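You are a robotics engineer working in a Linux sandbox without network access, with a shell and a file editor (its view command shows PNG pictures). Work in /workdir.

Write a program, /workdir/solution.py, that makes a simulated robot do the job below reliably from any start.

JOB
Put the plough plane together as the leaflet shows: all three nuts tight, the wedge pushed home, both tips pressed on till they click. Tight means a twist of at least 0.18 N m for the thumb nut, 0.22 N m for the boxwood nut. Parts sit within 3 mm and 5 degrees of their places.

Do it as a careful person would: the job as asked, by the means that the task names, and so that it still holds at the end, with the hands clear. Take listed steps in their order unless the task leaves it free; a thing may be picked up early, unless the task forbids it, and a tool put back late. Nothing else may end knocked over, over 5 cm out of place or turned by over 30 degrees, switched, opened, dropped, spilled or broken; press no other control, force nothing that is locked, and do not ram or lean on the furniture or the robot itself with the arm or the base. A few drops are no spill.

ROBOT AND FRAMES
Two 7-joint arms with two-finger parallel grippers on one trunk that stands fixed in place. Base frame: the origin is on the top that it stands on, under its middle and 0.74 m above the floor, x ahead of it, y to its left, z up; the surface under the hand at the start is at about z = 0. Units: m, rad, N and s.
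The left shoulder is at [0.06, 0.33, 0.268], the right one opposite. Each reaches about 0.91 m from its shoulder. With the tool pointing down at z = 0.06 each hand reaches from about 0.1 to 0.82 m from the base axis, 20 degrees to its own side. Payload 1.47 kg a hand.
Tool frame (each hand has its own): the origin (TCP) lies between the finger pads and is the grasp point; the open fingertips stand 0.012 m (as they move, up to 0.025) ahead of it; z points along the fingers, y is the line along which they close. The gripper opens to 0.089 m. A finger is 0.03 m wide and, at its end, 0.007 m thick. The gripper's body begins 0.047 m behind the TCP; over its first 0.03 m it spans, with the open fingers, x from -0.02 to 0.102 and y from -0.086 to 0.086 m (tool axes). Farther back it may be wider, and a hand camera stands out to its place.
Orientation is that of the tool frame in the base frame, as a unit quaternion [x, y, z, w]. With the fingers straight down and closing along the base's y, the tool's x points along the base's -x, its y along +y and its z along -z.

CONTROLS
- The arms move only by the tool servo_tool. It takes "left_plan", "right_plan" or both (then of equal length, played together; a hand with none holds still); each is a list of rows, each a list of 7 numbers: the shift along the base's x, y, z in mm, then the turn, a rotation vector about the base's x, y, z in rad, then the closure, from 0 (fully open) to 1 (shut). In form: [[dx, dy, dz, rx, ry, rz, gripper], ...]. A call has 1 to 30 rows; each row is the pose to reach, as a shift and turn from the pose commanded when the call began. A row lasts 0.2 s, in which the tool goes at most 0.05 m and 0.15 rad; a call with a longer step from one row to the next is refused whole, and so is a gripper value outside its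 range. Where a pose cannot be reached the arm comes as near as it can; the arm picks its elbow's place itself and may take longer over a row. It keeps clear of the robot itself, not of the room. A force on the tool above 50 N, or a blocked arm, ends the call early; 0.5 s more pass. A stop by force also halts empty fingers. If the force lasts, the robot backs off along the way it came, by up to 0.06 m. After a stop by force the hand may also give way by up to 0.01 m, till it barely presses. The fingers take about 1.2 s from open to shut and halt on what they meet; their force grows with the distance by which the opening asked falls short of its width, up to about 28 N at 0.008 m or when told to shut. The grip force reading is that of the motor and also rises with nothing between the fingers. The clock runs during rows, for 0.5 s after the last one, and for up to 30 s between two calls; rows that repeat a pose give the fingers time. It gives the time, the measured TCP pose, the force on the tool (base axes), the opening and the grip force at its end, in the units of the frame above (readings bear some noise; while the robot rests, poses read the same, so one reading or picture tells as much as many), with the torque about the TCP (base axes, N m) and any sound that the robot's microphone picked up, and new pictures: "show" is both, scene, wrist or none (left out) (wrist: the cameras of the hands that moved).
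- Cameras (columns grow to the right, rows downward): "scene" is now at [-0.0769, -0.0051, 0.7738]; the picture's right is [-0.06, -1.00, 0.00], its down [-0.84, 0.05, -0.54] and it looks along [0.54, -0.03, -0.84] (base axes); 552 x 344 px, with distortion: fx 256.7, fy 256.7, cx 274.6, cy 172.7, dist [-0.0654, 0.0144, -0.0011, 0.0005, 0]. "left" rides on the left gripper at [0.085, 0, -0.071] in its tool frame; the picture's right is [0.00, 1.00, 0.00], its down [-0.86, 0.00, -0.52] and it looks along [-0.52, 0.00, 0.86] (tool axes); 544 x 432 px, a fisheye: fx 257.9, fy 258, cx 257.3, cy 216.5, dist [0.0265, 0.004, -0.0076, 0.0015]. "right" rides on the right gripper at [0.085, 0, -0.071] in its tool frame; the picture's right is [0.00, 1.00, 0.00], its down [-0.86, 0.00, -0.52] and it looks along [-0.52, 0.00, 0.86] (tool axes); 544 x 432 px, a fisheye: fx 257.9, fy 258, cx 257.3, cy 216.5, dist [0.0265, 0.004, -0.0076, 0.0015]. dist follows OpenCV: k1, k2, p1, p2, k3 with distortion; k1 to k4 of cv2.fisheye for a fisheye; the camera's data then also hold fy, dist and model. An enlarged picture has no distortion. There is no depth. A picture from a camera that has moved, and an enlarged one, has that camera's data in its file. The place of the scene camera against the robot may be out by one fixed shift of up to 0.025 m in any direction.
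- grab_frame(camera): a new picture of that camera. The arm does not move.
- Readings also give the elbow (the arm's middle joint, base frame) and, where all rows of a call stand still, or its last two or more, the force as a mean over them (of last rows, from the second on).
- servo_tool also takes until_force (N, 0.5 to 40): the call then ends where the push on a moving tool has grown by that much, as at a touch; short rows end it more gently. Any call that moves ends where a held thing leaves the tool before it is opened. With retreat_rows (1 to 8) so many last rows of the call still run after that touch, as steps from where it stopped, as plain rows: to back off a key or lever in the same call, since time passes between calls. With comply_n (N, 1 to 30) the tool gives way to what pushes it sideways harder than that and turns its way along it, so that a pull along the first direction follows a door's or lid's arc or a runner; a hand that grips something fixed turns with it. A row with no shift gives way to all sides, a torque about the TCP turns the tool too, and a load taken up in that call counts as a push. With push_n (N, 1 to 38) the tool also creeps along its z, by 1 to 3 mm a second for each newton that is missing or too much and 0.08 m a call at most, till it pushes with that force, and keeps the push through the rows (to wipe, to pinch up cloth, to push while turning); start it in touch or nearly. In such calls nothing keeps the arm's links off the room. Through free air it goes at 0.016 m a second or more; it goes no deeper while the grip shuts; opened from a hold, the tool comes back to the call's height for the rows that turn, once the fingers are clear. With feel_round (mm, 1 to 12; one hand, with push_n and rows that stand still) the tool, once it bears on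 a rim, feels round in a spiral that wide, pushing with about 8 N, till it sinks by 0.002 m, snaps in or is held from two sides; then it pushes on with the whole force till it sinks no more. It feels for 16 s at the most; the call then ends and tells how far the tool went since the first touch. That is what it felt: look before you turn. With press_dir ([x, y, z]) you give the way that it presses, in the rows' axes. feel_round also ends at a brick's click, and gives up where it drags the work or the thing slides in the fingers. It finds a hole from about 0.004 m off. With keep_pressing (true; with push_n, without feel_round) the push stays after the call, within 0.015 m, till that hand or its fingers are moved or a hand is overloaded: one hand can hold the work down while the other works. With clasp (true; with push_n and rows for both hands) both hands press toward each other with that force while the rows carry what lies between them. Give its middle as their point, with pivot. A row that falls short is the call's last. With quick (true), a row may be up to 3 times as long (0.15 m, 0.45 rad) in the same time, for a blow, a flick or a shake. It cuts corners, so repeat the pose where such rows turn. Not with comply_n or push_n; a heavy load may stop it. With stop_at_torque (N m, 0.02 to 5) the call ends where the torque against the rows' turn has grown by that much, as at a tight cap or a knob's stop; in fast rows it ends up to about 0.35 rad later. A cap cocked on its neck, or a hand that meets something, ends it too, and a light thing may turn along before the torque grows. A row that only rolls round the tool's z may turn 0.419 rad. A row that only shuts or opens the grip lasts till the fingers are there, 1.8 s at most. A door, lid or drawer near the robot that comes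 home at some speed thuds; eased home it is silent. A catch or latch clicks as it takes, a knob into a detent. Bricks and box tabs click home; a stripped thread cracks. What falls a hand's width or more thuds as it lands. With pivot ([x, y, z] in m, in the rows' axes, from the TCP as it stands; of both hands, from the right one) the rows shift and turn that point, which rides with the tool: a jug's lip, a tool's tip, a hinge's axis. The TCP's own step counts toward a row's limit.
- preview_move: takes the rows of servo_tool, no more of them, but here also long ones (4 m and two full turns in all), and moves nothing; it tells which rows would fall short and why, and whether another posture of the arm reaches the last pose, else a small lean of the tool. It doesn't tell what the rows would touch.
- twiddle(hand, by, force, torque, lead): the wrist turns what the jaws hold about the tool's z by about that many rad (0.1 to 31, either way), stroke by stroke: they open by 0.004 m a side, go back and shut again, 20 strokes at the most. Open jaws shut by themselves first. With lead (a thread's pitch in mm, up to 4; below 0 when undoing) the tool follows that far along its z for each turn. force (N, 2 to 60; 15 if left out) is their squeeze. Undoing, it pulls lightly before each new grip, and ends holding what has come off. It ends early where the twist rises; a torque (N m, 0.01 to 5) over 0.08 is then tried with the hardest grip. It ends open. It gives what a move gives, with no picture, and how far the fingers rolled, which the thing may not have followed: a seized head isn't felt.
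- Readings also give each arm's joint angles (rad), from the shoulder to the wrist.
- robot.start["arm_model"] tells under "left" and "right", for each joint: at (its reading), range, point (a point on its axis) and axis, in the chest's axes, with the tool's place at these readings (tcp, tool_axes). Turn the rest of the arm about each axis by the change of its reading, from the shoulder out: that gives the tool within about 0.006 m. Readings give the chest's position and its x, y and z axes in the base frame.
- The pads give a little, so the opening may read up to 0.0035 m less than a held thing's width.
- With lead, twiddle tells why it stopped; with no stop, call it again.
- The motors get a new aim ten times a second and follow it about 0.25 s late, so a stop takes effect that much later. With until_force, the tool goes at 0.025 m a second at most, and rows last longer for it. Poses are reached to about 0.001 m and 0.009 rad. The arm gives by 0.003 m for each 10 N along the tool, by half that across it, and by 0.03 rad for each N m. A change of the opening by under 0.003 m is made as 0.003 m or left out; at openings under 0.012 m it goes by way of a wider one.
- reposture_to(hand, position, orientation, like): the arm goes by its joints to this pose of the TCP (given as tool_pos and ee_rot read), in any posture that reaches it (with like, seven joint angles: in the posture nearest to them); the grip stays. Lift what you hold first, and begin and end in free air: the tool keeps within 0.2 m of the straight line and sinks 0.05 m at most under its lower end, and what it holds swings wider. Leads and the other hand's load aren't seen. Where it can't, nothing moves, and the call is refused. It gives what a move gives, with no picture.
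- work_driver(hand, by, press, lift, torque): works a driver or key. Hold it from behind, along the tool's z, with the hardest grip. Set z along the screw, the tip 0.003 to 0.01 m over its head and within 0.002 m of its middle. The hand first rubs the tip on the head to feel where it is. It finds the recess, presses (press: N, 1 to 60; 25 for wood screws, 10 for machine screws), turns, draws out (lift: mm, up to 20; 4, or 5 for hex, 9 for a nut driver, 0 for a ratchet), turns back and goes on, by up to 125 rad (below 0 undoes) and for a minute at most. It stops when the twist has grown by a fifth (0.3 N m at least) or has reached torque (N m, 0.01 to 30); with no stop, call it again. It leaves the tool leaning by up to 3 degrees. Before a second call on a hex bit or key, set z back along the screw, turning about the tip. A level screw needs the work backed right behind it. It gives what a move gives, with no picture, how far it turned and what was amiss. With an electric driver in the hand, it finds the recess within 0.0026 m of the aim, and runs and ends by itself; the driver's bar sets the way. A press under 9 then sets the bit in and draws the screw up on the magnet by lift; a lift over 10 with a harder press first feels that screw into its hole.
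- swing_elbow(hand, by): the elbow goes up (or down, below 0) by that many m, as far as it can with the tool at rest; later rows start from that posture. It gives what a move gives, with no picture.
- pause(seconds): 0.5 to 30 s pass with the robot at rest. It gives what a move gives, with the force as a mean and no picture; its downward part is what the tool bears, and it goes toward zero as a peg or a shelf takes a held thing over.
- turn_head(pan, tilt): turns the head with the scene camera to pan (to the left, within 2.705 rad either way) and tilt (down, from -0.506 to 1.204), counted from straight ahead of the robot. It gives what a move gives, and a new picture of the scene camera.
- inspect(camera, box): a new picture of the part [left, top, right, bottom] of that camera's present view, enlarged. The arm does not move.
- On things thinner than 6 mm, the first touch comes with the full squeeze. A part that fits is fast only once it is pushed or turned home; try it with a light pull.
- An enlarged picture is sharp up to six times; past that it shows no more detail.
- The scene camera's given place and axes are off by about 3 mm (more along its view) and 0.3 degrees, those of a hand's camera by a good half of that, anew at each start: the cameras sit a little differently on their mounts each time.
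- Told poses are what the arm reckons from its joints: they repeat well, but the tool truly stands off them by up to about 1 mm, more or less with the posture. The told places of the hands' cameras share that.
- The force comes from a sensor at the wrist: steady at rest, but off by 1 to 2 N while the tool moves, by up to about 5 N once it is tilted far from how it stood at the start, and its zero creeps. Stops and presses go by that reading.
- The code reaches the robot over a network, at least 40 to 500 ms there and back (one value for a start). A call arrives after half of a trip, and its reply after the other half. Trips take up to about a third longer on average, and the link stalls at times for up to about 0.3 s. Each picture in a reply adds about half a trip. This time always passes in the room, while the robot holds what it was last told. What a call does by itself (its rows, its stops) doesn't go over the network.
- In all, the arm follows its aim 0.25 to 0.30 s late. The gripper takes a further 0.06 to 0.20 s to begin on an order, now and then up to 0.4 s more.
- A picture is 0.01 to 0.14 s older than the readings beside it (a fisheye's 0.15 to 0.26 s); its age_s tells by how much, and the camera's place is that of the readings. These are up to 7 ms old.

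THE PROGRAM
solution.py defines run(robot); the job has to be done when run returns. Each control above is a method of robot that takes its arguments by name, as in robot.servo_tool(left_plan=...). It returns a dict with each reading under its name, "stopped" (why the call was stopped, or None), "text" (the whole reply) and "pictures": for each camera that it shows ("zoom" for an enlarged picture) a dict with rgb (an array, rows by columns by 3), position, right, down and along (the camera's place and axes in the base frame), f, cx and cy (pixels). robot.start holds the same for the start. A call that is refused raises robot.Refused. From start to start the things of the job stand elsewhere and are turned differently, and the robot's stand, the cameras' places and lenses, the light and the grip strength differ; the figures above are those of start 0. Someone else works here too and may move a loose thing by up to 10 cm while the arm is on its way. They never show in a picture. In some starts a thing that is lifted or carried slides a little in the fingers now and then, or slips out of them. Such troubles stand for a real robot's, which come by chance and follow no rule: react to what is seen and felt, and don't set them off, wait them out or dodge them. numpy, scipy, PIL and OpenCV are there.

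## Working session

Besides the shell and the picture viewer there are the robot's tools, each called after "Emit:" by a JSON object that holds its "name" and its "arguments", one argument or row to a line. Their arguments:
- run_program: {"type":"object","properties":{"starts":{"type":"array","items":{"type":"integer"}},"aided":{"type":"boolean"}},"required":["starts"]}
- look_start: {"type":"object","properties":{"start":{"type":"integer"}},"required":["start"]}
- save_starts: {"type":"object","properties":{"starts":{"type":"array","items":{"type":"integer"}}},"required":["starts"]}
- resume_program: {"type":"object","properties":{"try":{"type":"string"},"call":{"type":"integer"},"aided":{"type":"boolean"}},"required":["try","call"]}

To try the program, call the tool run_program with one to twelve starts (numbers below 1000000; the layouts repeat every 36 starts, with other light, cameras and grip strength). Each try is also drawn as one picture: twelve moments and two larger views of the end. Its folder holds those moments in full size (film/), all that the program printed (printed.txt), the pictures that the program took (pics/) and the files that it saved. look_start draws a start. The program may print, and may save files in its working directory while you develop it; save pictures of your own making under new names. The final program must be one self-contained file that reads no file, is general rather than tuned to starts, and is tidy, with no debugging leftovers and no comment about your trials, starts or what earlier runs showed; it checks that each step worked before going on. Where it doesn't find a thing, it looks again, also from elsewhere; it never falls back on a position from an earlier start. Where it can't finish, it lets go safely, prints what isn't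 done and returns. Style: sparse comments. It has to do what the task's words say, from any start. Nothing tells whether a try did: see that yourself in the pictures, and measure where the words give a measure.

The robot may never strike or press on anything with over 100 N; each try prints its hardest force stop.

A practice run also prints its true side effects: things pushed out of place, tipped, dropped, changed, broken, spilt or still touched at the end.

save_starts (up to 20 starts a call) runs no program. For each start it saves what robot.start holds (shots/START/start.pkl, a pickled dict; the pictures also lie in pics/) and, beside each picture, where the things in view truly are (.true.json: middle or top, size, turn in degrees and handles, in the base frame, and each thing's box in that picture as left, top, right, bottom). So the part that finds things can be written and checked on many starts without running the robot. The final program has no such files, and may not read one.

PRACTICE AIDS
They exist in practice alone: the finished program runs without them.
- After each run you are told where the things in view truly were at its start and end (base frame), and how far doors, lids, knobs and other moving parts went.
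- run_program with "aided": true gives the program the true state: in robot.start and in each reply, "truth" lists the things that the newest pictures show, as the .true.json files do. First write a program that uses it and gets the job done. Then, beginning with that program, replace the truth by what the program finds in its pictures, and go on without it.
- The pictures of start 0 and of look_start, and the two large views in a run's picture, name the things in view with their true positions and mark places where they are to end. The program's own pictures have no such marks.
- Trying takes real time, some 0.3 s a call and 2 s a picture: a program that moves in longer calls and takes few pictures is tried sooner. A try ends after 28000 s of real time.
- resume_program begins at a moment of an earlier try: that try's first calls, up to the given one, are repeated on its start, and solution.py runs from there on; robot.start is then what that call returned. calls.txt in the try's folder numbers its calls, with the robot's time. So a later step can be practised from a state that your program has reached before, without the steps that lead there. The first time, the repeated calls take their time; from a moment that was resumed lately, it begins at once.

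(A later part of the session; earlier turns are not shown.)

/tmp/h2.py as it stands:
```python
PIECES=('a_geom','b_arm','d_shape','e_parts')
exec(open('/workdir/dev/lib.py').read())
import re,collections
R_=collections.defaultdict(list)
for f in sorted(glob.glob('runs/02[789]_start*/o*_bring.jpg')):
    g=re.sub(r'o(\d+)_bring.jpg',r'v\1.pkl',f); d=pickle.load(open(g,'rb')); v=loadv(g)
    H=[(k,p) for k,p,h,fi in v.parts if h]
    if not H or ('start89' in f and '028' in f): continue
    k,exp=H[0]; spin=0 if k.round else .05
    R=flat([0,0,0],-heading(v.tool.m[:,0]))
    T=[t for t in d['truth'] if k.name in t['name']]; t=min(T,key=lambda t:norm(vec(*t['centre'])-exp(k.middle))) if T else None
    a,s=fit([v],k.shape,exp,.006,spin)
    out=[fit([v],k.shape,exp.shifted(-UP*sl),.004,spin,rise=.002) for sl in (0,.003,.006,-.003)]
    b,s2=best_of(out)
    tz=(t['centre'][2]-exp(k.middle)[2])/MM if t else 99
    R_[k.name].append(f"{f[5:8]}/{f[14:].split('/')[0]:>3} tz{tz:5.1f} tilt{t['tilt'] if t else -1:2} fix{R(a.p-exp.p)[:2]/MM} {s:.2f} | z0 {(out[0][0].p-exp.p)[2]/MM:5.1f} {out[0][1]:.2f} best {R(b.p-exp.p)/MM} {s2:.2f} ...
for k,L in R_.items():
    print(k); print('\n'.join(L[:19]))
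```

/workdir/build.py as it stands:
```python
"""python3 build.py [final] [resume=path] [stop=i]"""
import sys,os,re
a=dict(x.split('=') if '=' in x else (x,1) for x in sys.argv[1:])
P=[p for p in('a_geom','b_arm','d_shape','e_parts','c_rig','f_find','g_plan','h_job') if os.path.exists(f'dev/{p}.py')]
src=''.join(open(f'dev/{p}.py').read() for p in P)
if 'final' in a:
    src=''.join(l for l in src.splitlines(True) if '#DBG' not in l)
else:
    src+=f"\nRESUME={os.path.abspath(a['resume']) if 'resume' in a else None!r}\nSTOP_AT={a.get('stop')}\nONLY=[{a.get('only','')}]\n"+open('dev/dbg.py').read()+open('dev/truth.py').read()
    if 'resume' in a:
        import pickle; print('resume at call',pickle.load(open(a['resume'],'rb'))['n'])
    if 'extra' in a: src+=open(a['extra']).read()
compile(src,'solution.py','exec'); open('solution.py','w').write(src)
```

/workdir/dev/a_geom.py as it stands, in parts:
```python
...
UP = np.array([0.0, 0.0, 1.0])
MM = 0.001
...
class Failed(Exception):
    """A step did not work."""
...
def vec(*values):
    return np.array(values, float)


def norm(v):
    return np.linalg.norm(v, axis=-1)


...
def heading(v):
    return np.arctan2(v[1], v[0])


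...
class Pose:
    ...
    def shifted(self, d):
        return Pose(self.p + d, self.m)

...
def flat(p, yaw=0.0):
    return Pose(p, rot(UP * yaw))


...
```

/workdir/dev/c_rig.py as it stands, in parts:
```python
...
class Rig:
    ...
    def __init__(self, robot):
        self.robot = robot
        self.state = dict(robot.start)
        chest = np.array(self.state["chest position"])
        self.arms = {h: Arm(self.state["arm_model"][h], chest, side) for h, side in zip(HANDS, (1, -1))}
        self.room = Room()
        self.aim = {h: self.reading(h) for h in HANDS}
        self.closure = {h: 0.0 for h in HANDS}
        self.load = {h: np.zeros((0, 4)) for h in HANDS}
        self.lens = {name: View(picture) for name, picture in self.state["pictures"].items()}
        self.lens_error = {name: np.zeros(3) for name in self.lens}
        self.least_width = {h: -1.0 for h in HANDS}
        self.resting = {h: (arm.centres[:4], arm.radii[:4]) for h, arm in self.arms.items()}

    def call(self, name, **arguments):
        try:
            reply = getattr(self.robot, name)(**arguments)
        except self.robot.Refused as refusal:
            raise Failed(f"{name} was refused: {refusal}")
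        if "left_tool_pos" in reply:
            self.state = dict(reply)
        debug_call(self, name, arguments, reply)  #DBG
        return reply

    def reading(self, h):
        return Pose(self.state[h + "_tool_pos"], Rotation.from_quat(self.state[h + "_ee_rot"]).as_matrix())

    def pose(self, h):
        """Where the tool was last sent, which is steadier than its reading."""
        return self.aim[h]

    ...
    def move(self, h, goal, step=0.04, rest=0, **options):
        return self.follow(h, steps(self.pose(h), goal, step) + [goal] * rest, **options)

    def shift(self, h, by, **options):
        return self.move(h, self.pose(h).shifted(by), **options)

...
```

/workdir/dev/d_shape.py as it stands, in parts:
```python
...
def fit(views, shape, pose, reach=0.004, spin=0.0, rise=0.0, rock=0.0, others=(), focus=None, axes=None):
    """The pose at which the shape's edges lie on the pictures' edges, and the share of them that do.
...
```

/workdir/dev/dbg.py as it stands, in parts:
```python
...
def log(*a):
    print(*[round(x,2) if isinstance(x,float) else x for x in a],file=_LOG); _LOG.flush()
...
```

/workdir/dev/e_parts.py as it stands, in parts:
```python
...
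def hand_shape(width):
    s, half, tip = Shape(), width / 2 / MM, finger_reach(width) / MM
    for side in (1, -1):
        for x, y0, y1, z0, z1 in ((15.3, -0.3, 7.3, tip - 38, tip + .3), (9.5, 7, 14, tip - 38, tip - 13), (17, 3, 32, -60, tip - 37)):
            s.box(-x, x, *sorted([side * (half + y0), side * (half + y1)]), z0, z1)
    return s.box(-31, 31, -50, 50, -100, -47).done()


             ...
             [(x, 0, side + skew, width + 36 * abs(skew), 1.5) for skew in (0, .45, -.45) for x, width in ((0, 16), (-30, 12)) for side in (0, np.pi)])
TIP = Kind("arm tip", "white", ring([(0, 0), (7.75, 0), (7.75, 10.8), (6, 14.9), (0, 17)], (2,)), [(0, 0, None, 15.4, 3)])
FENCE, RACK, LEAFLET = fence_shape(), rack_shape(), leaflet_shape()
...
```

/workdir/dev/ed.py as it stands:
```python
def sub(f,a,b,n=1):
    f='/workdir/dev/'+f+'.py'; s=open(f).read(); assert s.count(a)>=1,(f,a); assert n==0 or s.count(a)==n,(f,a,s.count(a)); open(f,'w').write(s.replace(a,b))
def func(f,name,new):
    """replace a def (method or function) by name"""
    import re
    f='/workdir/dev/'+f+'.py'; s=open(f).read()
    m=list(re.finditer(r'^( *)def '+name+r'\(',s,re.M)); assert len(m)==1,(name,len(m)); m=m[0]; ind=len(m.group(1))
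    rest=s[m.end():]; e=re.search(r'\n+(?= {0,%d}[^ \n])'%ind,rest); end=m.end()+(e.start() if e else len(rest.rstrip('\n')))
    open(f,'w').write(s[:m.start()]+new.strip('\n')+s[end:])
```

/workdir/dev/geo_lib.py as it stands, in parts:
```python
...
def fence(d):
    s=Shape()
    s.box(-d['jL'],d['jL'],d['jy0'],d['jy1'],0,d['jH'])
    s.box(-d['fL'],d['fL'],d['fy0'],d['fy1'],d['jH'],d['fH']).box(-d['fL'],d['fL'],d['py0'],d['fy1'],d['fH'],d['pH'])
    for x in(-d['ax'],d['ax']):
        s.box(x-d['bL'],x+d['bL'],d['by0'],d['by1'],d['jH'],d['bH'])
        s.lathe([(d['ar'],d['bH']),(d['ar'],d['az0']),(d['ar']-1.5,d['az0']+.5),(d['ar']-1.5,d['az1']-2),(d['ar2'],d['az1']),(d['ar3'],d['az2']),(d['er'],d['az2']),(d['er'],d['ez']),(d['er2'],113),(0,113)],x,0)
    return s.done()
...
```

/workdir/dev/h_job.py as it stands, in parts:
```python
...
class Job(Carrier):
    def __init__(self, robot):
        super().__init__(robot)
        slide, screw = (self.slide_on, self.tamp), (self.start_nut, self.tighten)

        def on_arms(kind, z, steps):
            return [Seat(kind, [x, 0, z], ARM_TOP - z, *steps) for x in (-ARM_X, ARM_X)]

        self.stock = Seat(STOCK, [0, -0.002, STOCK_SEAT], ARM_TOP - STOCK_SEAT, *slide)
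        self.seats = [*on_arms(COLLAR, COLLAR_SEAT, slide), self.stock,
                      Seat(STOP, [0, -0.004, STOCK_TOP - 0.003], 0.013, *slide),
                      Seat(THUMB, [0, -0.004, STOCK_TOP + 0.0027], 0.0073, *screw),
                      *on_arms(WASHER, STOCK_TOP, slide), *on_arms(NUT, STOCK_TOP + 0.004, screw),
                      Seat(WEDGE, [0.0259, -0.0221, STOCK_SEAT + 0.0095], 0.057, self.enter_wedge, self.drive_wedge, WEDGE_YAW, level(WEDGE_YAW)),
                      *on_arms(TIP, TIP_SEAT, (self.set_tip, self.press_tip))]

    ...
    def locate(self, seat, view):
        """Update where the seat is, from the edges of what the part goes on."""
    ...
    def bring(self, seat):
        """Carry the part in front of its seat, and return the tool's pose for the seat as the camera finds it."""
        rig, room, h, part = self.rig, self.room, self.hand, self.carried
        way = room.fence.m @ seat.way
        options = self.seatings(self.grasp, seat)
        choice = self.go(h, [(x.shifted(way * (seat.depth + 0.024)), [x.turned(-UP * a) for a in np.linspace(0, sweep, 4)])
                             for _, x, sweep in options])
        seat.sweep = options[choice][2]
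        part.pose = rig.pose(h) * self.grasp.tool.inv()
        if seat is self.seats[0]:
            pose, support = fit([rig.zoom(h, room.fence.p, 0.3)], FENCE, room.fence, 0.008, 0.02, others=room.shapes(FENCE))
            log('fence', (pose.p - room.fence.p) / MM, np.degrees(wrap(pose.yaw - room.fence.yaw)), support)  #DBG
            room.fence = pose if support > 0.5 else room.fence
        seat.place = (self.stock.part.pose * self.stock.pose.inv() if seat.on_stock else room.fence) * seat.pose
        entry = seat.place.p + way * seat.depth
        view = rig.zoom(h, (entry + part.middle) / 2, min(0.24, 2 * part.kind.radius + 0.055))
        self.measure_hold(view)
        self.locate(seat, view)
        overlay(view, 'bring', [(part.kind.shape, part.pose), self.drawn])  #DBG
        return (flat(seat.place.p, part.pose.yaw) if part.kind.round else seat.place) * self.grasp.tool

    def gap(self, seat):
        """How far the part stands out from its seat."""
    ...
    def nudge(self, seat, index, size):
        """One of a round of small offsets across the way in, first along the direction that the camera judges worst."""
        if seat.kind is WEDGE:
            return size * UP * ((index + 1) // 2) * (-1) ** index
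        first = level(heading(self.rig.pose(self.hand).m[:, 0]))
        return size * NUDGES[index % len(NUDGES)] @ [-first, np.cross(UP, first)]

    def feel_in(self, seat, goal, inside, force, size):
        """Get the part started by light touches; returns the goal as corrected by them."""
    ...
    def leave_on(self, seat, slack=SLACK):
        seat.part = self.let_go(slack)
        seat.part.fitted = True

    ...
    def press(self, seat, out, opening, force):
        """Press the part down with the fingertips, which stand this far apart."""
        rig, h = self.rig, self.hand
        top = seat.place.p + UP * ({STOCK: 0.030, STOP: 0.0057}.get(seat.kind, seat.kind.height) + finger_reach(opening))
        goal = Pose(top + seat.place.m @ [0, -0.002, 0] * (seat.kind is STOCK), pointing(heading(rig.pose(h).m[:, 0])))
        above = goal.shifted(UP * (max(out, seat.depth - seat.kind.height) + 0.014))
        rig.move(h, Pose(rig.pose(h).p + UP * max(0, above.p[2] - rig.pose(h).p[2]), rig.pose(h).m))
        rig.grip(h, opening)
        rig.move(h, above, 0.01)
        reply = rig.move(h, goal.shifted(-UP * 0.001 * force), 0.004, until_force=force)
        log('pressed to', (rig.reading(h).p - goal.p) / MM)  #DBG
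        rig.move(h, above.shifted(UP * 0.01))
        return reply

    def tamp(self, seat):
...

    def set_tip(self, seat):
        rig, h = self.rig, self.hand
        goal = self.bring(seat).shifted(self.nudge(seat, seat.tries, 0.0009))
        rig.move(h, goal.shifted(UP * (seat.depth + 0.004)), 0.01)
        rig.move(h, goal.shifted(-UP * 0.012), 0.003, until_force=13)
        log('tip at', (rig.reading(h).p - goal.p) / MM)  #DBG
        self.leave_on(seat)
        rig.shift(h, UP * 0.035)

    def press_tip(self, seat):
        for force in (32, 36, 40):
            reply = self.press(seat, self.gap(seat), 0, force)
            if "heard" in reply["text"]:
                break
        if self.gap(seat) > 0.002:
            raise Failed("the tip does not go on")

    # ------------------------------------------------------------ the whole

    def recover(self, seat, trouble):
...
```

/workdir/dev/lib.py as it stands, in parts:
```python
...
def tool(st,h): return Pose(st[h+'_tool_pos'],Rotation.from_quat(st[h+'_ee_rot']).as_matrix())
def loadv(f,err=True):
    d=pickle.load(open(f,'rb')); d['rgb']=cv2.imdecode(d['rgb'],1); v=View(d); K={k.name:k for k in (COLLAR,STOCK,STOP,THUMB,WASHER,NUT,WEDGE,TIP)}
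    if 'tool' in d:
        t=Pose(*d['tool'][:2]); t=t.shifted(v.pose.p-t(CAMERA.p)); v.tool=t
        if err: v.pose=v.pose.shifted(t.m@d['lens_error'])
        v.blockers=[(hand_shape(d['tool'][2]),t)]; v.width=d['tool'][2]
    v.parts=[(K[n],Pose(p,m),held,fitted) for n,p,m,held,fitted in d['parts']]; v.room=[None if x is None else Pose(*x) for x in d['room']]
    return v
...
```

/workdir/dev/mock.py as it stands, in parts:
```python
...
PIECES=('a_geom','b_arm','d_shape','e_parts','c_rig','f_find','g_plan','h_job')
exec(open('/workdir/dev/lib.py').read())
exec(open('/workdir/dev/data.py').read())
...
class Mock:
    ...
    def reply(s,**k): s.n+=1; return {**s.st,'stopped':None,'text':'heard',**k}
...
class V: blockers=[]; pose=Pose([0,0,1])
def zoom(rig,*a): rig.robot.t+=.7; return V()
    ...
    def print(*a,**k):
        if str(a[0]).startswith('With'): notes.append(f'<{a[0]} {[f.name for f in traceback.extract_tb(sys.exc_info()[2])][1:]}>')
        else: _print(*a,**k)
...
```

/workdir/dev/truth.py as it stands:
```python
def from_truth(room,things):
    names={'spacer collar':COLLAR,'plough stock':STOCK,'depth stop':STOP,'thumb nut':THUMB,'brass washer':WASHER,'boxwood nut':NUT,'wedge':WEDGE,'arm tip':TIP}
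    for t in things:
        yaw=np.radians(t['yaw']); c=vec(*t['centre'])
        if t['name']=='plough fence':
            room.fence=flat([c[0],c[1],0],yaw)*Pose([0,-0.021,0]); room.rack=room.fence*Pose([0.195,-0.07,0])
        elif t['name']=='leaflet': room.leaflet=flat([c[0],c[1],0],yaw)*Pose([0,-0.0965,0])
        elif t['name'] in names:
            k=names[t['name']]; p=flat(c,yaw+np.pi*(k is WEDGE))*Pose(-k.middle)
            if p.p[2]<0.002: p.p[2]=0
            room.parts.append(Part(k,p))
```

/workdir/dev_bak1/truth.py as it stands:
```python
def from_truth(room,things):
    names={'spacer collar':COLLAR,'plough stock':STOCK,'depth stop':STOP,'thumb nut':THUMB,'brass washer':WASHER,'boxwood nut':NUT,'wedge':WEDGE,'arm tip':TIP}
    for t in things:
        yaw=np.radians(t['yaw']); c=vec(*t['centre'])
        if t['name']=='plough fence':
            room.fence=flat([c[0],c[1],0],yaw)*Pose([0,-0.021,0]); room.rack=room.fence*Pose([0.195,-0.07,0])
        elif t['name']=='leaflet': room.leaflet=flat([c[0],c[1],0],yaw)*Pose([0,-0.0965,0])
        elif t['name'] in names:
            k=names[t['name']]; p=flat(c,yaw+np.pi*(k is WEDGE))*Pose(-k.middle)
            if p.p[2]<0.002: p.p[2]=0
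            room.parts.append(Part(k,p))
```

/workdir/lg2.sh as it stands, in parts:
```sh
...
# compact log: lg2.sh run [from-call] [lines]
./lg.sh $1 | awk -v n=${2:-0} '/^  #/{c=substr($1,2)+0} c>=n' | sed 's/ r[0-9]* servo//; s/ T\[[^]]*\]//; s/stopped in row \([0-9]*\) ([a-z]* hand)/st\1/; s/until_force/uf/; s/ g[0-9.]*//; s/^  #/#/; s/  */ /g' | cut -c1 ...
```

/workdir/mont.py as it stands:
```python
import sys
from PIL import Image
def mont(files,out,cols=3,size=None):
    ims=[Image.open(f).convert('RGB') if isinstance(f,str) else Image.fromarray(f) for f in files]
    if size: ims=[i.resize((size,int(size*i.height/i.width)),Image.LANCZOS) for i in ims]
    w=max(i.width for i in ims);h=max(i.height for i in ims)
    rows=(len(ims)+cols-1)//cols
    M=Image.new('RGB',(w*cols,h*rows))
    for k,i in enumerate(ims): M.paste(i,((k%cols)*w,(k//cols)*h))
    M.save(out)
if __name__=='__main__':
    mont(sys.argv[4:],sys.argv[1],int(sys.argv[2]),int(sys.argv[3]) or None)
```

```bash
cd /workdir && sed -i "s/d\['truth'\]/d.get('truth',[])/" /tmp/h2.py && python3 /tmp/h2.py
```

```text
spacer collar
027/ 73 tz 99.0 tilt-1 fix[-0.96  0.21] 0.70 | z0   0.4 0.71 best [-0.65  0.21  0.36] 0.71
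027/ 73 tz 99.0 tilt-1 fix[-0.44 -0.31] 0.68 | z0  -0.0 0.69 best [-0.47 -0.31 -0.03] 0.69
027/ 79 tz 99.0 tilt-1 fix[-0.6   0.43] 0.66 | z0   1.2 0.77 best [0.41 0.43 1.15] 0.77
027/ 79 tz 99.0 tilt-1 fix[-1.38  0.22] 0.59 | z0   1.4 0.75 best [-0.14  0.24  1.42] 0.75
027/ 85 tz 99.0 tilt-1 fix[-1.11 -0.47] 0.65 | z0   1.2 0.75 best [-0.1  -0.47  1.15] 0.75
027/ 85 tz 99.0 tilt-1 fix[-0.33  1.05] 0.65 | z0  -0.5 0.68 best [-0.8   1.03 -0.49] 0.68
027/ 91 tz 99.0 tilt-1 fix[-0.17 -0.24] 0.71 | z0   0.9 0.77 best [ 0.59 -0.27  0.89] 0.77
027/ 91 tz 99.0 tilt-1 fix[ 0.7  -0.53] 0.48 | z0  -2.2 0.71 best [-0.99 -0.39 -2.16] 0.72
028/101 tz  1.0 tilt 0 fix[-1.27 -0.16] 0.70 | z0   0.8 0.75 best [-0.59 -0.15  0.79] 0.76
028/101 tz  0.0 tilt 0 fix[-0.16  0.2 ] 0.73 | z0   0.5 0.76 best [0.25 0.19 0.48] 0.76
028/107 tz  1.0 tilt 0 fix[-0.33 -0.14] 0.64 | z0   0.9 0.72 best [ 0.42 -0.08  0.87] 0.72
028/107 tz  0.0 tilt 0 fix[ 0.04 -0.44] 0.70 | z0   0.4 0.71 best [ 0.35 -0.44  0.36] 0.71
028/108 tz  0.0 tilt 0 fix[-0.47  0.69] 0.67 | z0   0.4 0.71 best [-0.13  0.69  0.38] 0.71
028/108 tz  0.0 tilt 0 fix[ 0.56 -0.26] 0.69 | z0   0.0 0.69 best [ 0.58 -0.26  0.03] 0.69
028/ 74 tz  0.0 tilt 0 fix[ 0.59 -0.33] 0.73 | z0   0.1 0.72 best [ 0.65 -0.33  0.07] 0.72
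028/ 74 tz -1.0 tilt 0 fix[-0.32 -0.65] 0.70 | z0   0.1 0.71 best [-0.23 -0.65  0.1 ] 0.71
028/ 81 tz  0.0 tilt 0 fix[-0.78  0.2 ] 0.70 | z0   0.7 0.76 best [-0.11  0.2   0.72] 0.76
028/ 81 tz  0.0 tilt 0 fix[-0.61  0.15] 0.72 | z0   0.5 0.74 best [-0.17  0.16  0.49] 0.74
028/ 82 tz  0.0 tilt 0 fix[-0.21  0.27] 0.70 | z0   0.3 0.74 best [0.09 0.26 0.34] 0.74
stock
027/ 73 tz 99.0 tilt-1 fix[ 0.17 -0.01] 0.80 | z0  -0.8 0.79 best [ 0.08  0.03 -0.79] 0.80
027/ 79 tz 99.0 tilt-1 fix[-0.42  0.4 ] 0.86 | z0   0.5 0.89 best [-0.29  0.43  0.5 ] 0.89
027/ 85 tz 99.0 tilt-1 fix[ 0.46 -0.25] 0.80 | z0  -0.7 0.80 best [ 0.4  -0.21 -0.66] 0.80
027/ 91 tz 99.0 tilt-1 fix[0.59 0.42] 0.86 | z0  -0.5 0.84 best [ 0.49  0.4  -0.53] 0.84
028/101 tz  0.0 tilt 0 fix[-1.39 -0.05] 0.81 | z0   0.4 0.82 best [-1.41 -0.1   0.4 ] 0.82
028/107 tz  0.0 tilt 0 fix[0.52 0.33] 0.78 | z0  -0.1 0.78 best [ 0.5   0.33 -0.06] 0.78
028/108 tz -1.0 tilt 0 fix[0.48 0.56] 0.70 | z0  -1.2 0.75 best [ 0.31  0.56 -1.16] 0.75
028/ 74 tz  0.0 tilt 0 fix[-0.28 -0.23] 0.74 | z0   0.1 0.75 best [-0.3  -0.24  0.14] 0.75
028/ 81 tz  0.0 tilt 0 fix[0.15 0.27] 0.83 | z0  -0.2 0.81 best [ 0.11  0.26 -0.23] 0.81
depth stop
027/ 73 tz 99.0 tilt-1 fix[-0.34  0.11] 0.75 | z0  -1.5 0.81 best [-1.87  0.19 -1.48] 0.81
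027/ 79 tz 99.0 tilt-1 fix[ 0.96 -1.81] 0.85 | z0   0.9 0.90 best [ 1.69 -1.49  0.93] 0.90
027/ 85 tz 99.0 tilt-1 fix[-0.32 -0.42] 0.80 | z0   0.1 0.79 best [-0.25 -0.42  0.1 ] 0.79
027/ 91 tz 99.0 tilt-1 fix[ 1.7  -1.46] 0.78 | z0  -1.9 0.86 best [ 0.17 -1.04 -1.91] 0.86
thumb nut
027/ 73 tz 99.0 tilt-1 fix[0.76 0.35] 0.56 | z0  -1.0 0.60 best [-0.15  0.37 -1.04] 0.60
027/ 79 tz 99.0 tilt-1 fix[-0.36 -0.92] 0.45 | z0   1.4 0.58 best [ 0.93 -0.93  1.38] 0.59
027/ 85 tz 99.0 tilt-1 fix[-1.16  0.46] 0.43 | z0   1.4 0.60 best [0.11 0.32 1.42] 0.60
027/ 91 tz 99.0 tilt-1 fix[ 0.3  -0.84] 0.51 | z0  -0.4 0.52 best [-0.24 -0.9  -0.59] 0.55
brass washer
027/ 73 tz 99.0 tilt-1 fix[-0.01  0.66] 0.91 | z0  -0.0 0.91 best [-0.01  0.66 -0.  ] 0.91
027/ 73 tz 99.0 tilt-1 fix[-0.31 -0.43] 0.85 | z0  -0.8 0.88 best [-0.71 -0.48 -0.85] 0.88
027/ 79 tz 99.0 tilt-1 fix[-0.44  0.12] 0.81 | z0   1.1 0.96 best [0.48 0.09 1.08] 0.96
027/ 79 tz 99.0 tilt-1 fix[-0.85  0.39] 0.88 | z0   0.6 0.92 best [-0.32  0.36  0.6 ] 0.92
027/ 85 tz 99.0 tilt-1 fix[0.57 0.11] 0.92 | z0  -0.3 0.92 best [ 0.28  0.12 -0.33] 0.92
027/ 85 tz 99.0 tilt-1 fix[-1.63 -0.52] 0.95 | z0   0.7 0.96 best [-1.05 -0.53  0.68] 0.96
027/ 91 tz 99.0 tilt-1 fix[ 0.68 -0.43] 0.88 | z0   0.8 0.87 best [ 1.33 -0.44  0.76] 0.87
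027/ 91 tz 99.0 tilt-1 fix[-0.36 -0.51] 0.93 | z0   0.2 0.93 best [-0.19 -0.51  0.2 ] 0.93
boxwood nut
027/ 73 tz 99.0 tilt-1 fix[1.64 0.24] 0.54 | z0  -0.2 0.56 best [ 1.44  0.24 -0.22] 0.56
027/ 73 tz 99.0 tilt-1 fix[-0.87 -0.12] 0.54 | z0   0.3 0.56 best [-0.55 -0.1   0.3 ] 0.56
027/ 79 tz 99.0 tilt-1 fix[-1.42 -0.43] 0.53 | z0   0.5 0.52 best [ 1.39 -0.46  2.32] 0.62
027/ 79 tz 99.0 tilt-1 fix[-1.19 -0.55] 0.51 | z0   1.8 0.61 best [ 1.03 -0.66  1.77] 0.61
027/ 85 tz 99.0 tilt-1 fix[ 0.43 -0.53] 0.59 | z0  -0.3 0.57 best [ 2.   -0.56  1.17] 0.61
027/ 85 tz 99.0 tilt-1 fix[ 3.01 -0.19] 0.39 | z0  -5.2 0.56 best [ 2.38 -0.15 -3.41] 0.59
027/ 91 tz 99.0 tilt-1 fix[-0.54 -0.35] 0.57 | z0   0.3 0.57 best [ 1.24 -0.38  1.41] 0.59
027/ 91 tz 99.0 tilt-1 fix[0.65 0.13] 0.51 | z0   0.8 0.60 best [1.59 0.13 0.77] 0.60
wedge
027/ 73 tz 99.0 tilt-1 fix[-0.12 -0.38] 0.85 | z0  -0.3 0.88 best [-0.21 -0.37 -0.28] 0.88
027/ 73 tz 99.0 tilt-1 fix[ 0.53 -0.02] 0.89 | z0  -0.1 0.89 best [ 0.51 -0.02 -0.06] 0.89
027/ 73 tz 99.0 tilt-1 fix[0.8  1.52] 0.91 | z0   0.7 0.91 best [1.02 1.51 0.81] 0.93
027/ 73 tz 99.0 tilt-1 fix[-0.64  0.79] 0.84 | z0  -0.4 0.85 best [-0.82  0.8  -0.44] 0.89
027/ 73 tz 99.0 tilt-1 fix[0.47 2.26] 0.90 | z0   0.2 0.91 best [0.54 2.23 0.24] 0.91
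027/ 73 tz 99.0 tilt-1 fix[1.8  0.24] 0.91 | z0   0.1 0.91 best [1.83 0.23 0.08] 0.91
027/ 73 tz 99.0 tilt-1 fix[-0.13  0.41] 0.81 | z0  -1.1 0.83 best [-1.08  0.4  -1.06] 0.83
027/ 79 tz 99.0 tilt-1 fix[0.69 0.16] 0.87 | z0   0.9 0.81 best [0.98 0.13 0.95] 0.81
027/ 79 tz 99.0 tilt-1 fix[0.05 2.51] 0.91 | z0   0.1 0.92 best [0.08 2.49 0.08] 0.92
027/ 79 tz 99.0 tilt-1 fix[-0.07 -0.05] 0.89 | z0   0.3 0.88 best [ 0.02 -0.06  0.28] 0.88
027/ 79 tz 99.0 tilt-1 fix[-0.31 -0.38] 0.86 | z0   1.2 0.86 best [ 0.07 -0.4   1.22] 0.86
027/ 79 tz 99.0 tilt-1 fix[4.7  2.81] 0.64 | z0   0.6 0.86 best [-1.8   2.37  0.64] 0.86
027/ 79 tz 99.0 tilt-1 fix[0.19 0.56] 0.78 | z0   0.4 0.80 best [-1.94  0.44 -1.09] 0.90
027/ 79 tz 99.0 tilt-1 fix[0.3  0.08] 0.81 | z0  -0.0 0.81 best [ 0.32  0.07 -0.  ] 0.82
027/ 79 tz 99.0 tilt-1 fix[0.42 0.32] 0.79 | z0  -0.2 0.79 best [-2.41  0.16 -1.95] 0.88
027/ 79 tz 99.0 tilt-1 fix[1.31 0.49] 0.74 | z0  -2.4 0.86 best [-1.93  0.43 -2.44] 0.88
027/ 79 tz 99.0 tilt-1 fix[ 0.34 -0.27] 0.81 | z0   0.5 0.80 best [-2.16 -0.47 -1.28] 0.89
027/ 79 tz 99.0 tilt-1 fix[ 0.19 -0.14] 0.78 | z0  -0.1 0.78 best [-2.84 -0.24 -2.05] 0.91
027/ 85 tz 99.0 tilt-1 fix[-0.47 -0.67] 0.86 | z0   0.6 0.90 best [-0.3  -0.68  0.61] 0.93
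arm tip
028/101 tz  0.5 tilt 0 fix[-0.24 -0.01] 0.83 | z0  -1.2 0.86 best [-1.34  0.08 -1.16] 0.86
028/101 tz -0.5 tilt 0 fix[ 0.06 -0.25] 0.65 | z0  -1.9 0.79 best [-1.12 -0.38 -1.45] 0.79
028/101 tz  0.5 tilt90 fix[ 2.88 -0.08] 0.43 | z0   3.6 0.49 best [ 4.6  -0.14  3.4 ] 0.54
028/107 tz  0.5 tilt 0 fix[-0.46 -0.33] 0.87 | z0  -0.1 0.87 best [-0.55 -0.33 -0.13] 0.87
028/108 tz -0.5 tilt 0 fix[0.04 0.81] 0.76 | z0  -0.8 0.78 best [-0.79  0.79 -0.84] 0.78
028/108 tz -0.5 tilt 0 fix[-0.28  0.92] 0.84 | z0  -1.0 0.86 best [-0.82  0.92 -1.03] 0.86
028/ 81 tz -0.5 tilt 0 fix[ 0.11 -0.02] 0.85 | z0  -1.0 0.89 best [-0.74 -0.01 -0.97] 0.89
028/ 81 tz -1.5 tilt90 fix[7.36 0.37] 0.16 | z0   1.6 0.24 best [-4.58  0.25  1.72] 0.44
028/ 81 tz  0.5 tilt 0 fix[ 0.25 -0.38] 0.85 | z0  -0.5 0.86 best [-0.14 -0.38 -0.46] 0.86
028/ 81 tz -0.5 tilt180 fix[-0.93 -0.03] 0.55 | z0   0.5 0.53 best [-0.52 -0.99 -0.05] 0.56
029/107 tz  0.5 tilt 0 fix[-0.6   0.17] 0.91 | z0  -0.8 0.89 best [-1.32  0.13 -0.82] 0.89
029/107 tz  0.5 tilt 0 fix[-1.25  0.12] 0.91 | z0  -1.0 0.84 best [-2.14  0.1  -0.99] 0.84
029/108 tz -0.5 tilt 0 fix[ 0.28 -0.16] 0.71 | z0  -0.8 0.76 best [-0.55 -0.19 -0.85] 0.76
029/108 tz -0.5 tilt 0 fix[-0.23 -0.23] 0.86 | z0  -0.7 0.83 best [-0.87 -0.24 -0.72] 0.83
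029/ 81 tz  0.5 tilt 0 fix[-1.2   0.86] 0.84 | z0  -0.9 0.90 best [-2.02  0.84 -0.92] 0.90
029/ 81 tz  0.5 tilt 1 fix[-0.29 -0.29] 0.91 | z0  -0.6 0.91 best [-0.8  -0.3  -0.57] 0.91
029/ 89 tz  0.5 tilt 0 fix[-0.51 -0.16] 0.84 | z0  -1.2 0.91 best [-1.59 -0.19 -1.16] 0.91
029/ 89 tz  0.5 tilt 0 fix[-0.96  0.33] 0.92 | z0  -1.0 0.86 best [-1.64  0.33 -0.95] 0.89
```

```bash
cd /workdir && cat > /tmp/h3.py <<'E'
PIECES=('a_geom','b_arm','d_shape','e_parts')
exec(open('/workdir/dev/lib.py').read())
import re,collections
D=collections.defaultdict(list)
for f in sorted(glob.glob('runs/02[789]_start*/o*_bring.jpg')):
    g=re.sub(r'o(\d+)_bring.jpg',r'v\1.pkl',f); d=pickle.load(open(g,'rb')); v=loadv(g)
    H=[(k,p) for k,p,h,fi in v.parts if h]
    if not H or ('start89' in f and '028' in f): continue
    k,exp=H[0]
    T=[t for t in d.get('truth',[]) if k.name in t['name']]; t=min(T,key=lambda t:norm(vec(*t['centre'])-exp(k.middle))) if T else None
    if t and t['tilt']>5 or not k.round: continue
    R=flat([0,0,0],-heading(v.tool.m[:,0])); row=[]
    for shrink in (0,.0008,.0016,.003):
        v.blockers=[(hand_shape(v.width-2*shrink),v.tool)]
        b,s=fit([v],k.shape,exp,.004,0,rise=.002); row+=[*R(b.p-exp.p)[[0,2]]/MM,s]
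    D[k.name].append(row)
for k,L in D.items(): L=np.array(L); print(k,len(L),'\n',np.median(L,0),'\n',L.std(0))
E
python3 /tmp/h3.py
```

```text
spacer collar 20 
 [-0.1   0.43  0.73 -0.14  0.41  0.74 -0.23  0.32  0.78 -0.37  0.17  0.79] 
 [0.49 0.74 0.03 0.49 0.73 0.03 0.48 0.73 0.03 0.49 0.72 0.03]
thumb nut 4 
 [0.04 0.49 0.59 0.26 0.63 0.61 0.26 0.6  0.61 0.17 0.55 0.61] 
 [0.41 1.07 0.03 0.41 1.13 0.02 0.39 1.12 0.01 0.41 1.12 0.02]
brass washer 8 
 [-0.1   0.4   0.92  0.01  0.51  0.97  0.03  0.52  0.97  0.01  0.55  0.97] 
 [0.69 0.6  0.03 0.71 0.62 0.03 0.71 0.62 0.03 0.72 0.63 0.03]
boxwood nut 8 
 [ 0.24  0.29  0.57  0.15  0.18  0.55 -0.8  -0.32  0.53 -1.1  -0.92  0.53] 
 [0.85 1.96 0.03 0.9  1.97 0.03 1.06 1.88 0.03 0.76 1.72 0.04]
arm tip 15 
 [-0.87 -0.92  0.86 -1.03 -0.96  0.85 -1.21 -1.16  0.85 -1.57 -1.42  0.86] 
 [0.56 0.37 0.05 0.53 0.31 0.05 0.56 0.34 0.05 0.59 0.35 0.07]
```

```bash
cd /workdir && for s in 74 81 89 101 107 108; do echo "== $s"; awk '/checkpoint 9/{p=1} /checkpoint 10/{p=0} p' runs/028_start$s/log.txt | grep -E "^ ?\[|^feel|pushed|heard|^held|^target|^gap|FAILED|== pick|until_force=6" | sed 's/ r[0-9]* servo//; s/ T\[[^]]*\]//; s/stopped in row/st/; s/: the force on.*//; s/free.*//' | cut -c1-150 | grep -v "^ \[\[ *-2.50" | head -22; done
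```

```text
== 74
== pick wedge [ 0.68 -0.19 -0.00] [(np.float64(1.67), 'right', (0, 0.006)), (np.float64(1.67), 'right', (0, -0.006))]
  #69 t149.7 right_plan=6 until_force=6 p[0.6878,-0.226,0.0263] F[0.0,0.3,0.3] w0.0283 g0.1
held [0.35 0.45 0.55] 0.8 0.8 
target [ 1.10 -1.02 -0.00] 0.21 0.82
 [ 5.38  5.19  5.58  5.77  5.38  6.54  6.35  6.35 10.00 10.00 10.00]
 [-2.40 -1.70 -1.00 -0.60 -0.30  0.70  0.70  1.50  1.60  1.60  2.30]]
feel 0 in by 6.92
feel 1 in by 6.54
feel 2 in by 10.0
  #114 t209.0 right_plan=7 until_force=6 p[0.3435,0.0226,0.0859] F[-0.4,0.1,0.0] w0.0209 g28.3
pushed to -2.84
target [0.56 0.43 0.00] -0.12 0.85
gap wedge [-2.45 -0.01  0.01] 0.94 [wedge truth-seen [0.16 0.25 0.11] tilt 0] [stock truth-seen [-0.43 -0.34  0.25] tilt 0]
== 81
== pick wedge [ 0.80 -0.15 -0.00] []
  #65 t147.2 right_plan=6 until_force=6 p[0.7964,-0.1491,0.0302] F[-0.1,0.4,-0.4] w0.0236 g0.1
== pick wedge [ 0.50  0.12 -0.00] [(np.float64(0.99), 'left', (0, 0)), (np.float64(1.03), 'left', (0, 0.006))]
  #76 t181.4 left_plan=6 until_force=6 p[0.5173,0.1367,0.0259] F[0.2,-0.2,-0.2] w0.0288 g0.1
held [-0.00  0.48  0.94] 0.36 0.85 
target [0.08 0.40 0.00] -0.21 0.8
 [ 6.15  6.54  7.88  8.08 10.00 10.00 10.00 10.00 10.00 10.00 10.00]
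 [-2.95 -2.55 -2.05 -1.75 -0.45 -0.05  0.35  0.65  1.25  1.75  2.25]]
feel 0 in by 10.0
  #115 t238.8 left_plan=7 until_force=6 p[0.4277,0.0451,0.0833] F[0.4,1.0,-0.3] w0.0208 g27.9 st 3 (left hand)
FAILED the wedge sticks ['enter_wedge:1795']
held [-0.35  1.55 -0.00] 3.02 0.81 
target [ 0.18 -0.42  0.00] -0.08 0.86
feel 0 in by 10.0
  #121 t248.3 left_plan=7 until_force=6 p[0.4484,0.0178,0.0844] F[-0.4,-0.2,-0.2] w0.0208 g28.1
pushed to -2.47
target [ 0.07  0.25 -0.00] -0.05 0.86
gap wedge [-2.23 -0.07 -0.02] 0.95 [wedge truth-seen [-0.72  0.73  0.57] tilt 1] [stock truth-seen [-0.47  0.59  0.34] tilt 0]
== 89
== pick wedge [0.49 0.17 0.00] [(np.float64(1.23), 'right', (0, 0.011)), (np.float64(1.5), 'right', (0.3, 0))]
  #108 t278.5 right_plan=6 until_force=6 p[0.4505,0.1555,0.0271] F[0.4,-0.4,0.3] w0.0288 g0.1
held [-1.64  0.54 -3.53] 0.08 0.88 
target [-3.28 -3.66  0.00] -0.06 0.56
 [ 6.80  7.40  7.20  7.60  7.60  7.60  7.40 10.00 10.00 10.00 10.00]
 [-2.33 -2.13 -1.43 -1.23 -0.83  0.47  0.67  1.17  1.47  2.07  2.57]]
feel 0 in by 7.6
feel 1 in by 7.8
feel 2 in by 10.0
  #153 t355.4 right_plan=7 until_force=6 p[0.5633,-0.0306,0.084] F[-0.2,-0.2,1.4] w0.0207 g19.9
pushed to -9.83
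target [-0.11  1.20  0.00] 0.13 0.65
gap wedge [-1.48 -0.60 -0.01] 0.84 [wedge truth-seen [-7.22  2.02  6.15] tilt 0] [stock truth-seen [-3.48  5.69  5.83] tilt 0]
== 101
== pick wedge [ 0.49 -0.20  0.00] [(np.float64(0.35), 'left', (0, 0)), (np.float64(0.61), 'left', (0, 0.006))]
  #79 t182.2 left_plan=6 until_force=6 p[0.4677,-0.1799,0.026] F[-0.5,-0.3,0.4] w0.0284 g0.1
held [ 0.78 -0.06  0.50] -0.14 0.87 
target [-1.35 -3.19  0.00] 0.14 0.82
 [ 2.69  3.08  3.08  3.08 10.00 10.00 10.00 10.00 10.00 10.00 10.00]
 [-2.90 -2.20 -1.90 -1.50 -0.50  0.00  0.30  0.50  1.20  1.90  2.30]]
feel 0 in by 4.42
feel 1 in by 4.04
feel 2 in by 10.0
  #124 t243.6 left_plan=7 until_force=6 p[0.4449,0.0174,0.0856] F[-1.0,-0.1,-0.4] w0.0209 g27.8
pushed to -1.01
target [1.53 0.11 0.00] -0.03 0.86
gap wedge [-2.06 -0.13 -0.01] 0.92 [wedge truth-seen [ 0.54 -0.68  0.30] tilt 1] [stock truth-seen [-0.66 -1.45  0.11] tilt 0]
== 107
== pick wedge [ 0.19  0.14 -0.00] [(np.float64(0.85), 'right', (0, 0.006)), (np.float64(1.2), 'right', (0, 0))]
  #64 t131.0 right_plan=6 until_force=6 p[0.1656,0.1139,0.0267] F[-0.1,0.3,0.2] w0.0288 g0.0
held [ 0.50  0.29 -0.13] 0.42 0.93 
target [-3.03 -0.75 -0.00] 0.25 0.75
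 [ 5.00  4.81  5.58 10.00 10.00 10.00 10.00 10.00 10.00 10.00 10.00]
 [-2.66 -1.96 -1.76 -1.36 -0.56 -0.46 -0.16  0.74  1.24  1.54  2.24]]
feel 0 in by 5.96
feel 1 in by 6.15
feel 2 in by 10.0
  #109 t190.0 right_plan=7 until_force=6 p[0.5727,-0.0467,0.0872] F[0.9,-0.8,0.1] w0.0207 g28.1 st 4 (right hand)
FAILED the wedge sticks ['enter_wedge:1795']
held [-0.19  0.53  0.16] 0.26 0.88 
target [-2.66  0.13 -0.00] 0.19 0.74
feel 0 in by 10.0
  #115 t199.0 right_plan=7 until_force=6 p[0.5555,-0.0227,0.0858] F[0.2,0.0,0.1] w0.0207 g28.0
pushed to -0.42
target [ 0.53 -0.59  0.00] -0.14 0.84
gap wedge [-2.14  0.29 -0.01] 0.89 [wedge truth-seen [ 0.98  0.80 -0.49] tilt 0] [stock truth-seen [ 0.99 -0.56 -0.61] tilt 0]
== 108
== pick wedge [0.14 0.10 0.00] [(np.float64(1.11), 'right', (0, 0.006)), (np.float64(1.26), 'right', (0, 0))]
  #68 t177.5 right_plan=6 until_force=6 p[0.1437,0.0651,0.0265] F[0.3,-0.6,-0.2] w0.0288 g0.1
held [0.34 1.46 0.58] 1.18 0.77 
target [-0.58 -0.50 -0.00] -0.23 0.78
 [ 6.25  6.25  6.44  6.62  6.06  6.63  6.81  6.81  7.20  7.00  7.80]
 [-3.06 -2.26 -1.96 -0.86 -1.26 -0.06  0.04  0.34  1.24  1.34  2.44]]
feel 0 in by 10.0
  #107 t242.8 right_plan=7 until_force=6 p[0.577,-0.0512,0.0858] F[-0.4,-1.5,0.1] w0.0208 g27.8 st 3 (right hand)
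FAILED the wedge sticks ['enter_wedge:1795']
held [-0.19  0.72  0.35] 0.96 0.84 
target [-1.10  1.25 -0.00] 0.17 0.81
feel 0 in by 4.0
feel 1 in by 4.0
feel 2 in by 4.38
feel 3 in by 4.0
feel 4 in by 4.38
feel 5 in by 3.8
feel 6 in by 4.38
feel 7 in by 4.0
feel 8 in by 4.19
FAILED the wedge does not go in ['enter_wedge:1792', 'feel_in:2019', 'feel_in:1680']
held [ 0.17  0.05 -0.14] -0.01 0.84 
```

```bash
cd /workdir && ls runs/028_start107/o*bring* runs/028_start107/o*gap*|head -20; grep -n "checkpoint" runs/028_start107/log.txt runs/028_start101/log.txt
```

```text
runs/028_start107/o029_bring.jpg
runs/028_start107/o035_gap.jpg
runs/028_start107/o041_bring.jpg
runs/028_start107/o047_gap.jpg
runs/028_start107/o054_bring.jpg
runs/028_start107/o060_gap.jpg
runs/028_start107/o067_bring.jpg
runs/028_start107/o112_bring.jpg
runs/028_start107/o124_gap.jpg
runs/028_start107/o137_bring.jpg
runs/028_start107/o142_gap.jpg
runs/028_start107/o148_gap.jpg
runs/028_start107/o154_gap.jpg
runs/028_start107/o160_gap.jpg
runs/028_start107/o161_gap.jpg
runs/028_start107/o167_gap.jpg
runs/028_start107/o173_gap.jpg
runs/028_start107/o176_gap.jpg
runs/028_start107/o179_gap.jpg
runs/028_start107/o185_gap.jpg
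runs/028_start107/log.txt:11:checkpoint 0 after call 18
runs/028_start107/log.txt:35:checkpoint 1 after call 35
runs/028_start107/log.txt:55:checkpoint 2 after call 47
runs/028_start107/log.txt:76:checkpoint 9 after call 60
runs/028_start107/log.txt:158:checkpoint 10 after call 124
runs/028_start101/log.txt:9:checkpoint 0 after call 15
runs/028_start101/log.txt:46:checkpoint 1 after call 43
runs/028_start101/log.txt:66:checkpoint 2 after call 55
runs/028_start101/log.txt:93:checkpoint 9 after call 73
runs/028_start101/log.txt:167:checkpoint 10 after call 133
runs/028_start101/log.txt:339:checkpoint 11 after call 265
```

```bash
cd /workdir
cat > /tmp/e.py <<'E'
exec(open('/workdir/dev/ed.py').read())
sub('e_parts','[(0, 0), (7.75, 0), (7.75, 10.8), (6, 14.9), (0, 17)]','[(0, 0), (7.64, 0), (7.64, 10.65), (5.92, 14.7), (0, 16.8)]')
sub('c_rig','''        self.resting = {h''','''        self.clicked = False
        self.resting = {h''')
sub('c_rig','''            self.state = dict(reply)
''','''            self.state = dict(reply)
        self.clicked |= "heard: snap" in reply["text"]
''')
func('h_job','set_tip','''
    def set_tip(self, seat):
        rig, h = self.rig, self.hand
        goal, rig.clicked = self.bring(seat), False
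        goal = self.feel_in(seat, goal.shifted(self.nudge(seat, 1, 0.0006)), 0.007, 3, 0.0012)
        rig.move(h, goal.shifted(-UP * 0.016), 0.002, until_force=14)
        log('tip at', (rig.reading(h).p - goal.p) / MM)  #DBG
        rig.move(h, goal.shifted(-UP * 0.001))
        self.leave_on(seat)
        rig.shift(h, UP * 0.035)
''')
func('h_job','press_tip','''
    def press_tip(self, seat):
        for force in (20, 30, None):
            out = self.gap(seat)
            if self.rig.clicked:
                return
            if force:
                self.press(seat, out, 0, force)
        raise Failed("the tip has not clicked")
''')
sub('h_job','''        self.locate(seat, view)
        across''','''        if kind is not TIP:
            self.locate(seat, view)
        across''')
sub('h_job','''        reply = rig.move(h, goal.shifted(-UP * 0.001 * force), 0.004, until_force=force)''','''        rig.move(h, goal.shifted(-UP * 0.001 * force), 0.004, until_force=force)''')
sub('h_job','''        rig.move(h, above.shifted(UP * 0.01))
        return reply
''','''        rig.move(h, above.shifted(UP * 0.01))
''')
E
python3 /tmp/e.py
cat > /tmp/scan.py <<'E'

def _wt(rig):
    T=[t for t in rig.truth if t['name']=='wedge']
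    return (T[0]['yaw'],T[0]['tilt']) if T else (0,-1)
def enter_wedge(self,seat):
    rig,h,way=self.rig,self.hand,self.room.fence.m@seat.way
    goal=self.bring(seat); side=np.cross(UP,way)
    rig.move(h,goal.shifted(way*(seat.depth+.004)),.01)
    rig.zoom(h,seat.place.p+way*.012,.07)
    idle=rig.force(h)
    def probe(dz,dy):
        aim=goal.shifted((UP*dz+side*dy)*MM)
        rig.move(h,aim.shifted(way*(seat.depth+.003)),.01)
        rig.move(h,aim.shifted(way*(seat.depth-.018)),.0012,rest=2,until_force=2)
        f=rig.force(h)-idle
        out=(dz,dy,(seat.depth-(rig.pose(h).p-goal.p)@way)/MM,(rig.reading(h).p-goal.p)[2]/MM,f@way,f@side,f[2],*_wt(rig))
        rig.move(h,aim.shifted(way*(seat.depth+.003)),.01)
        return out
    if not seat.tries:
        a=np.array([probe(z,0) for z in np.arange(3.5,-2.1,-.5)]); log('SCANZ\n',a.T)
        ok=a[:,2]>16; z0=a[ok,0].mean() if ok.any() else 1
        rig.zoom(h,seat.place.p+way*.012,.07)
        b=np.array([probe(z0,y) for y in (0,1,-1,2,-2,3,-3,4,-4)]); log('SCANY\n',b.T)
        goal=self.bring(seat).shifted(UP*z0*MM)
    goal=self.feel_in(seat,goal,.018,2,.0007)
    rig.move(h,goal.shifted(way*.014),.003,until_force=5)
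    log('left',(rig.pose(h).p-goal.p)@way/MM,_wt(rig))
    self.leave_on(seat,.006)
    rig.shift(h,UP*.022)
Job.enter_wedge=enter_wedge
E
python3 build.py only=0,1,2,9,10,11 extra=/tmp/scan.py
```

```text
(no output)
```

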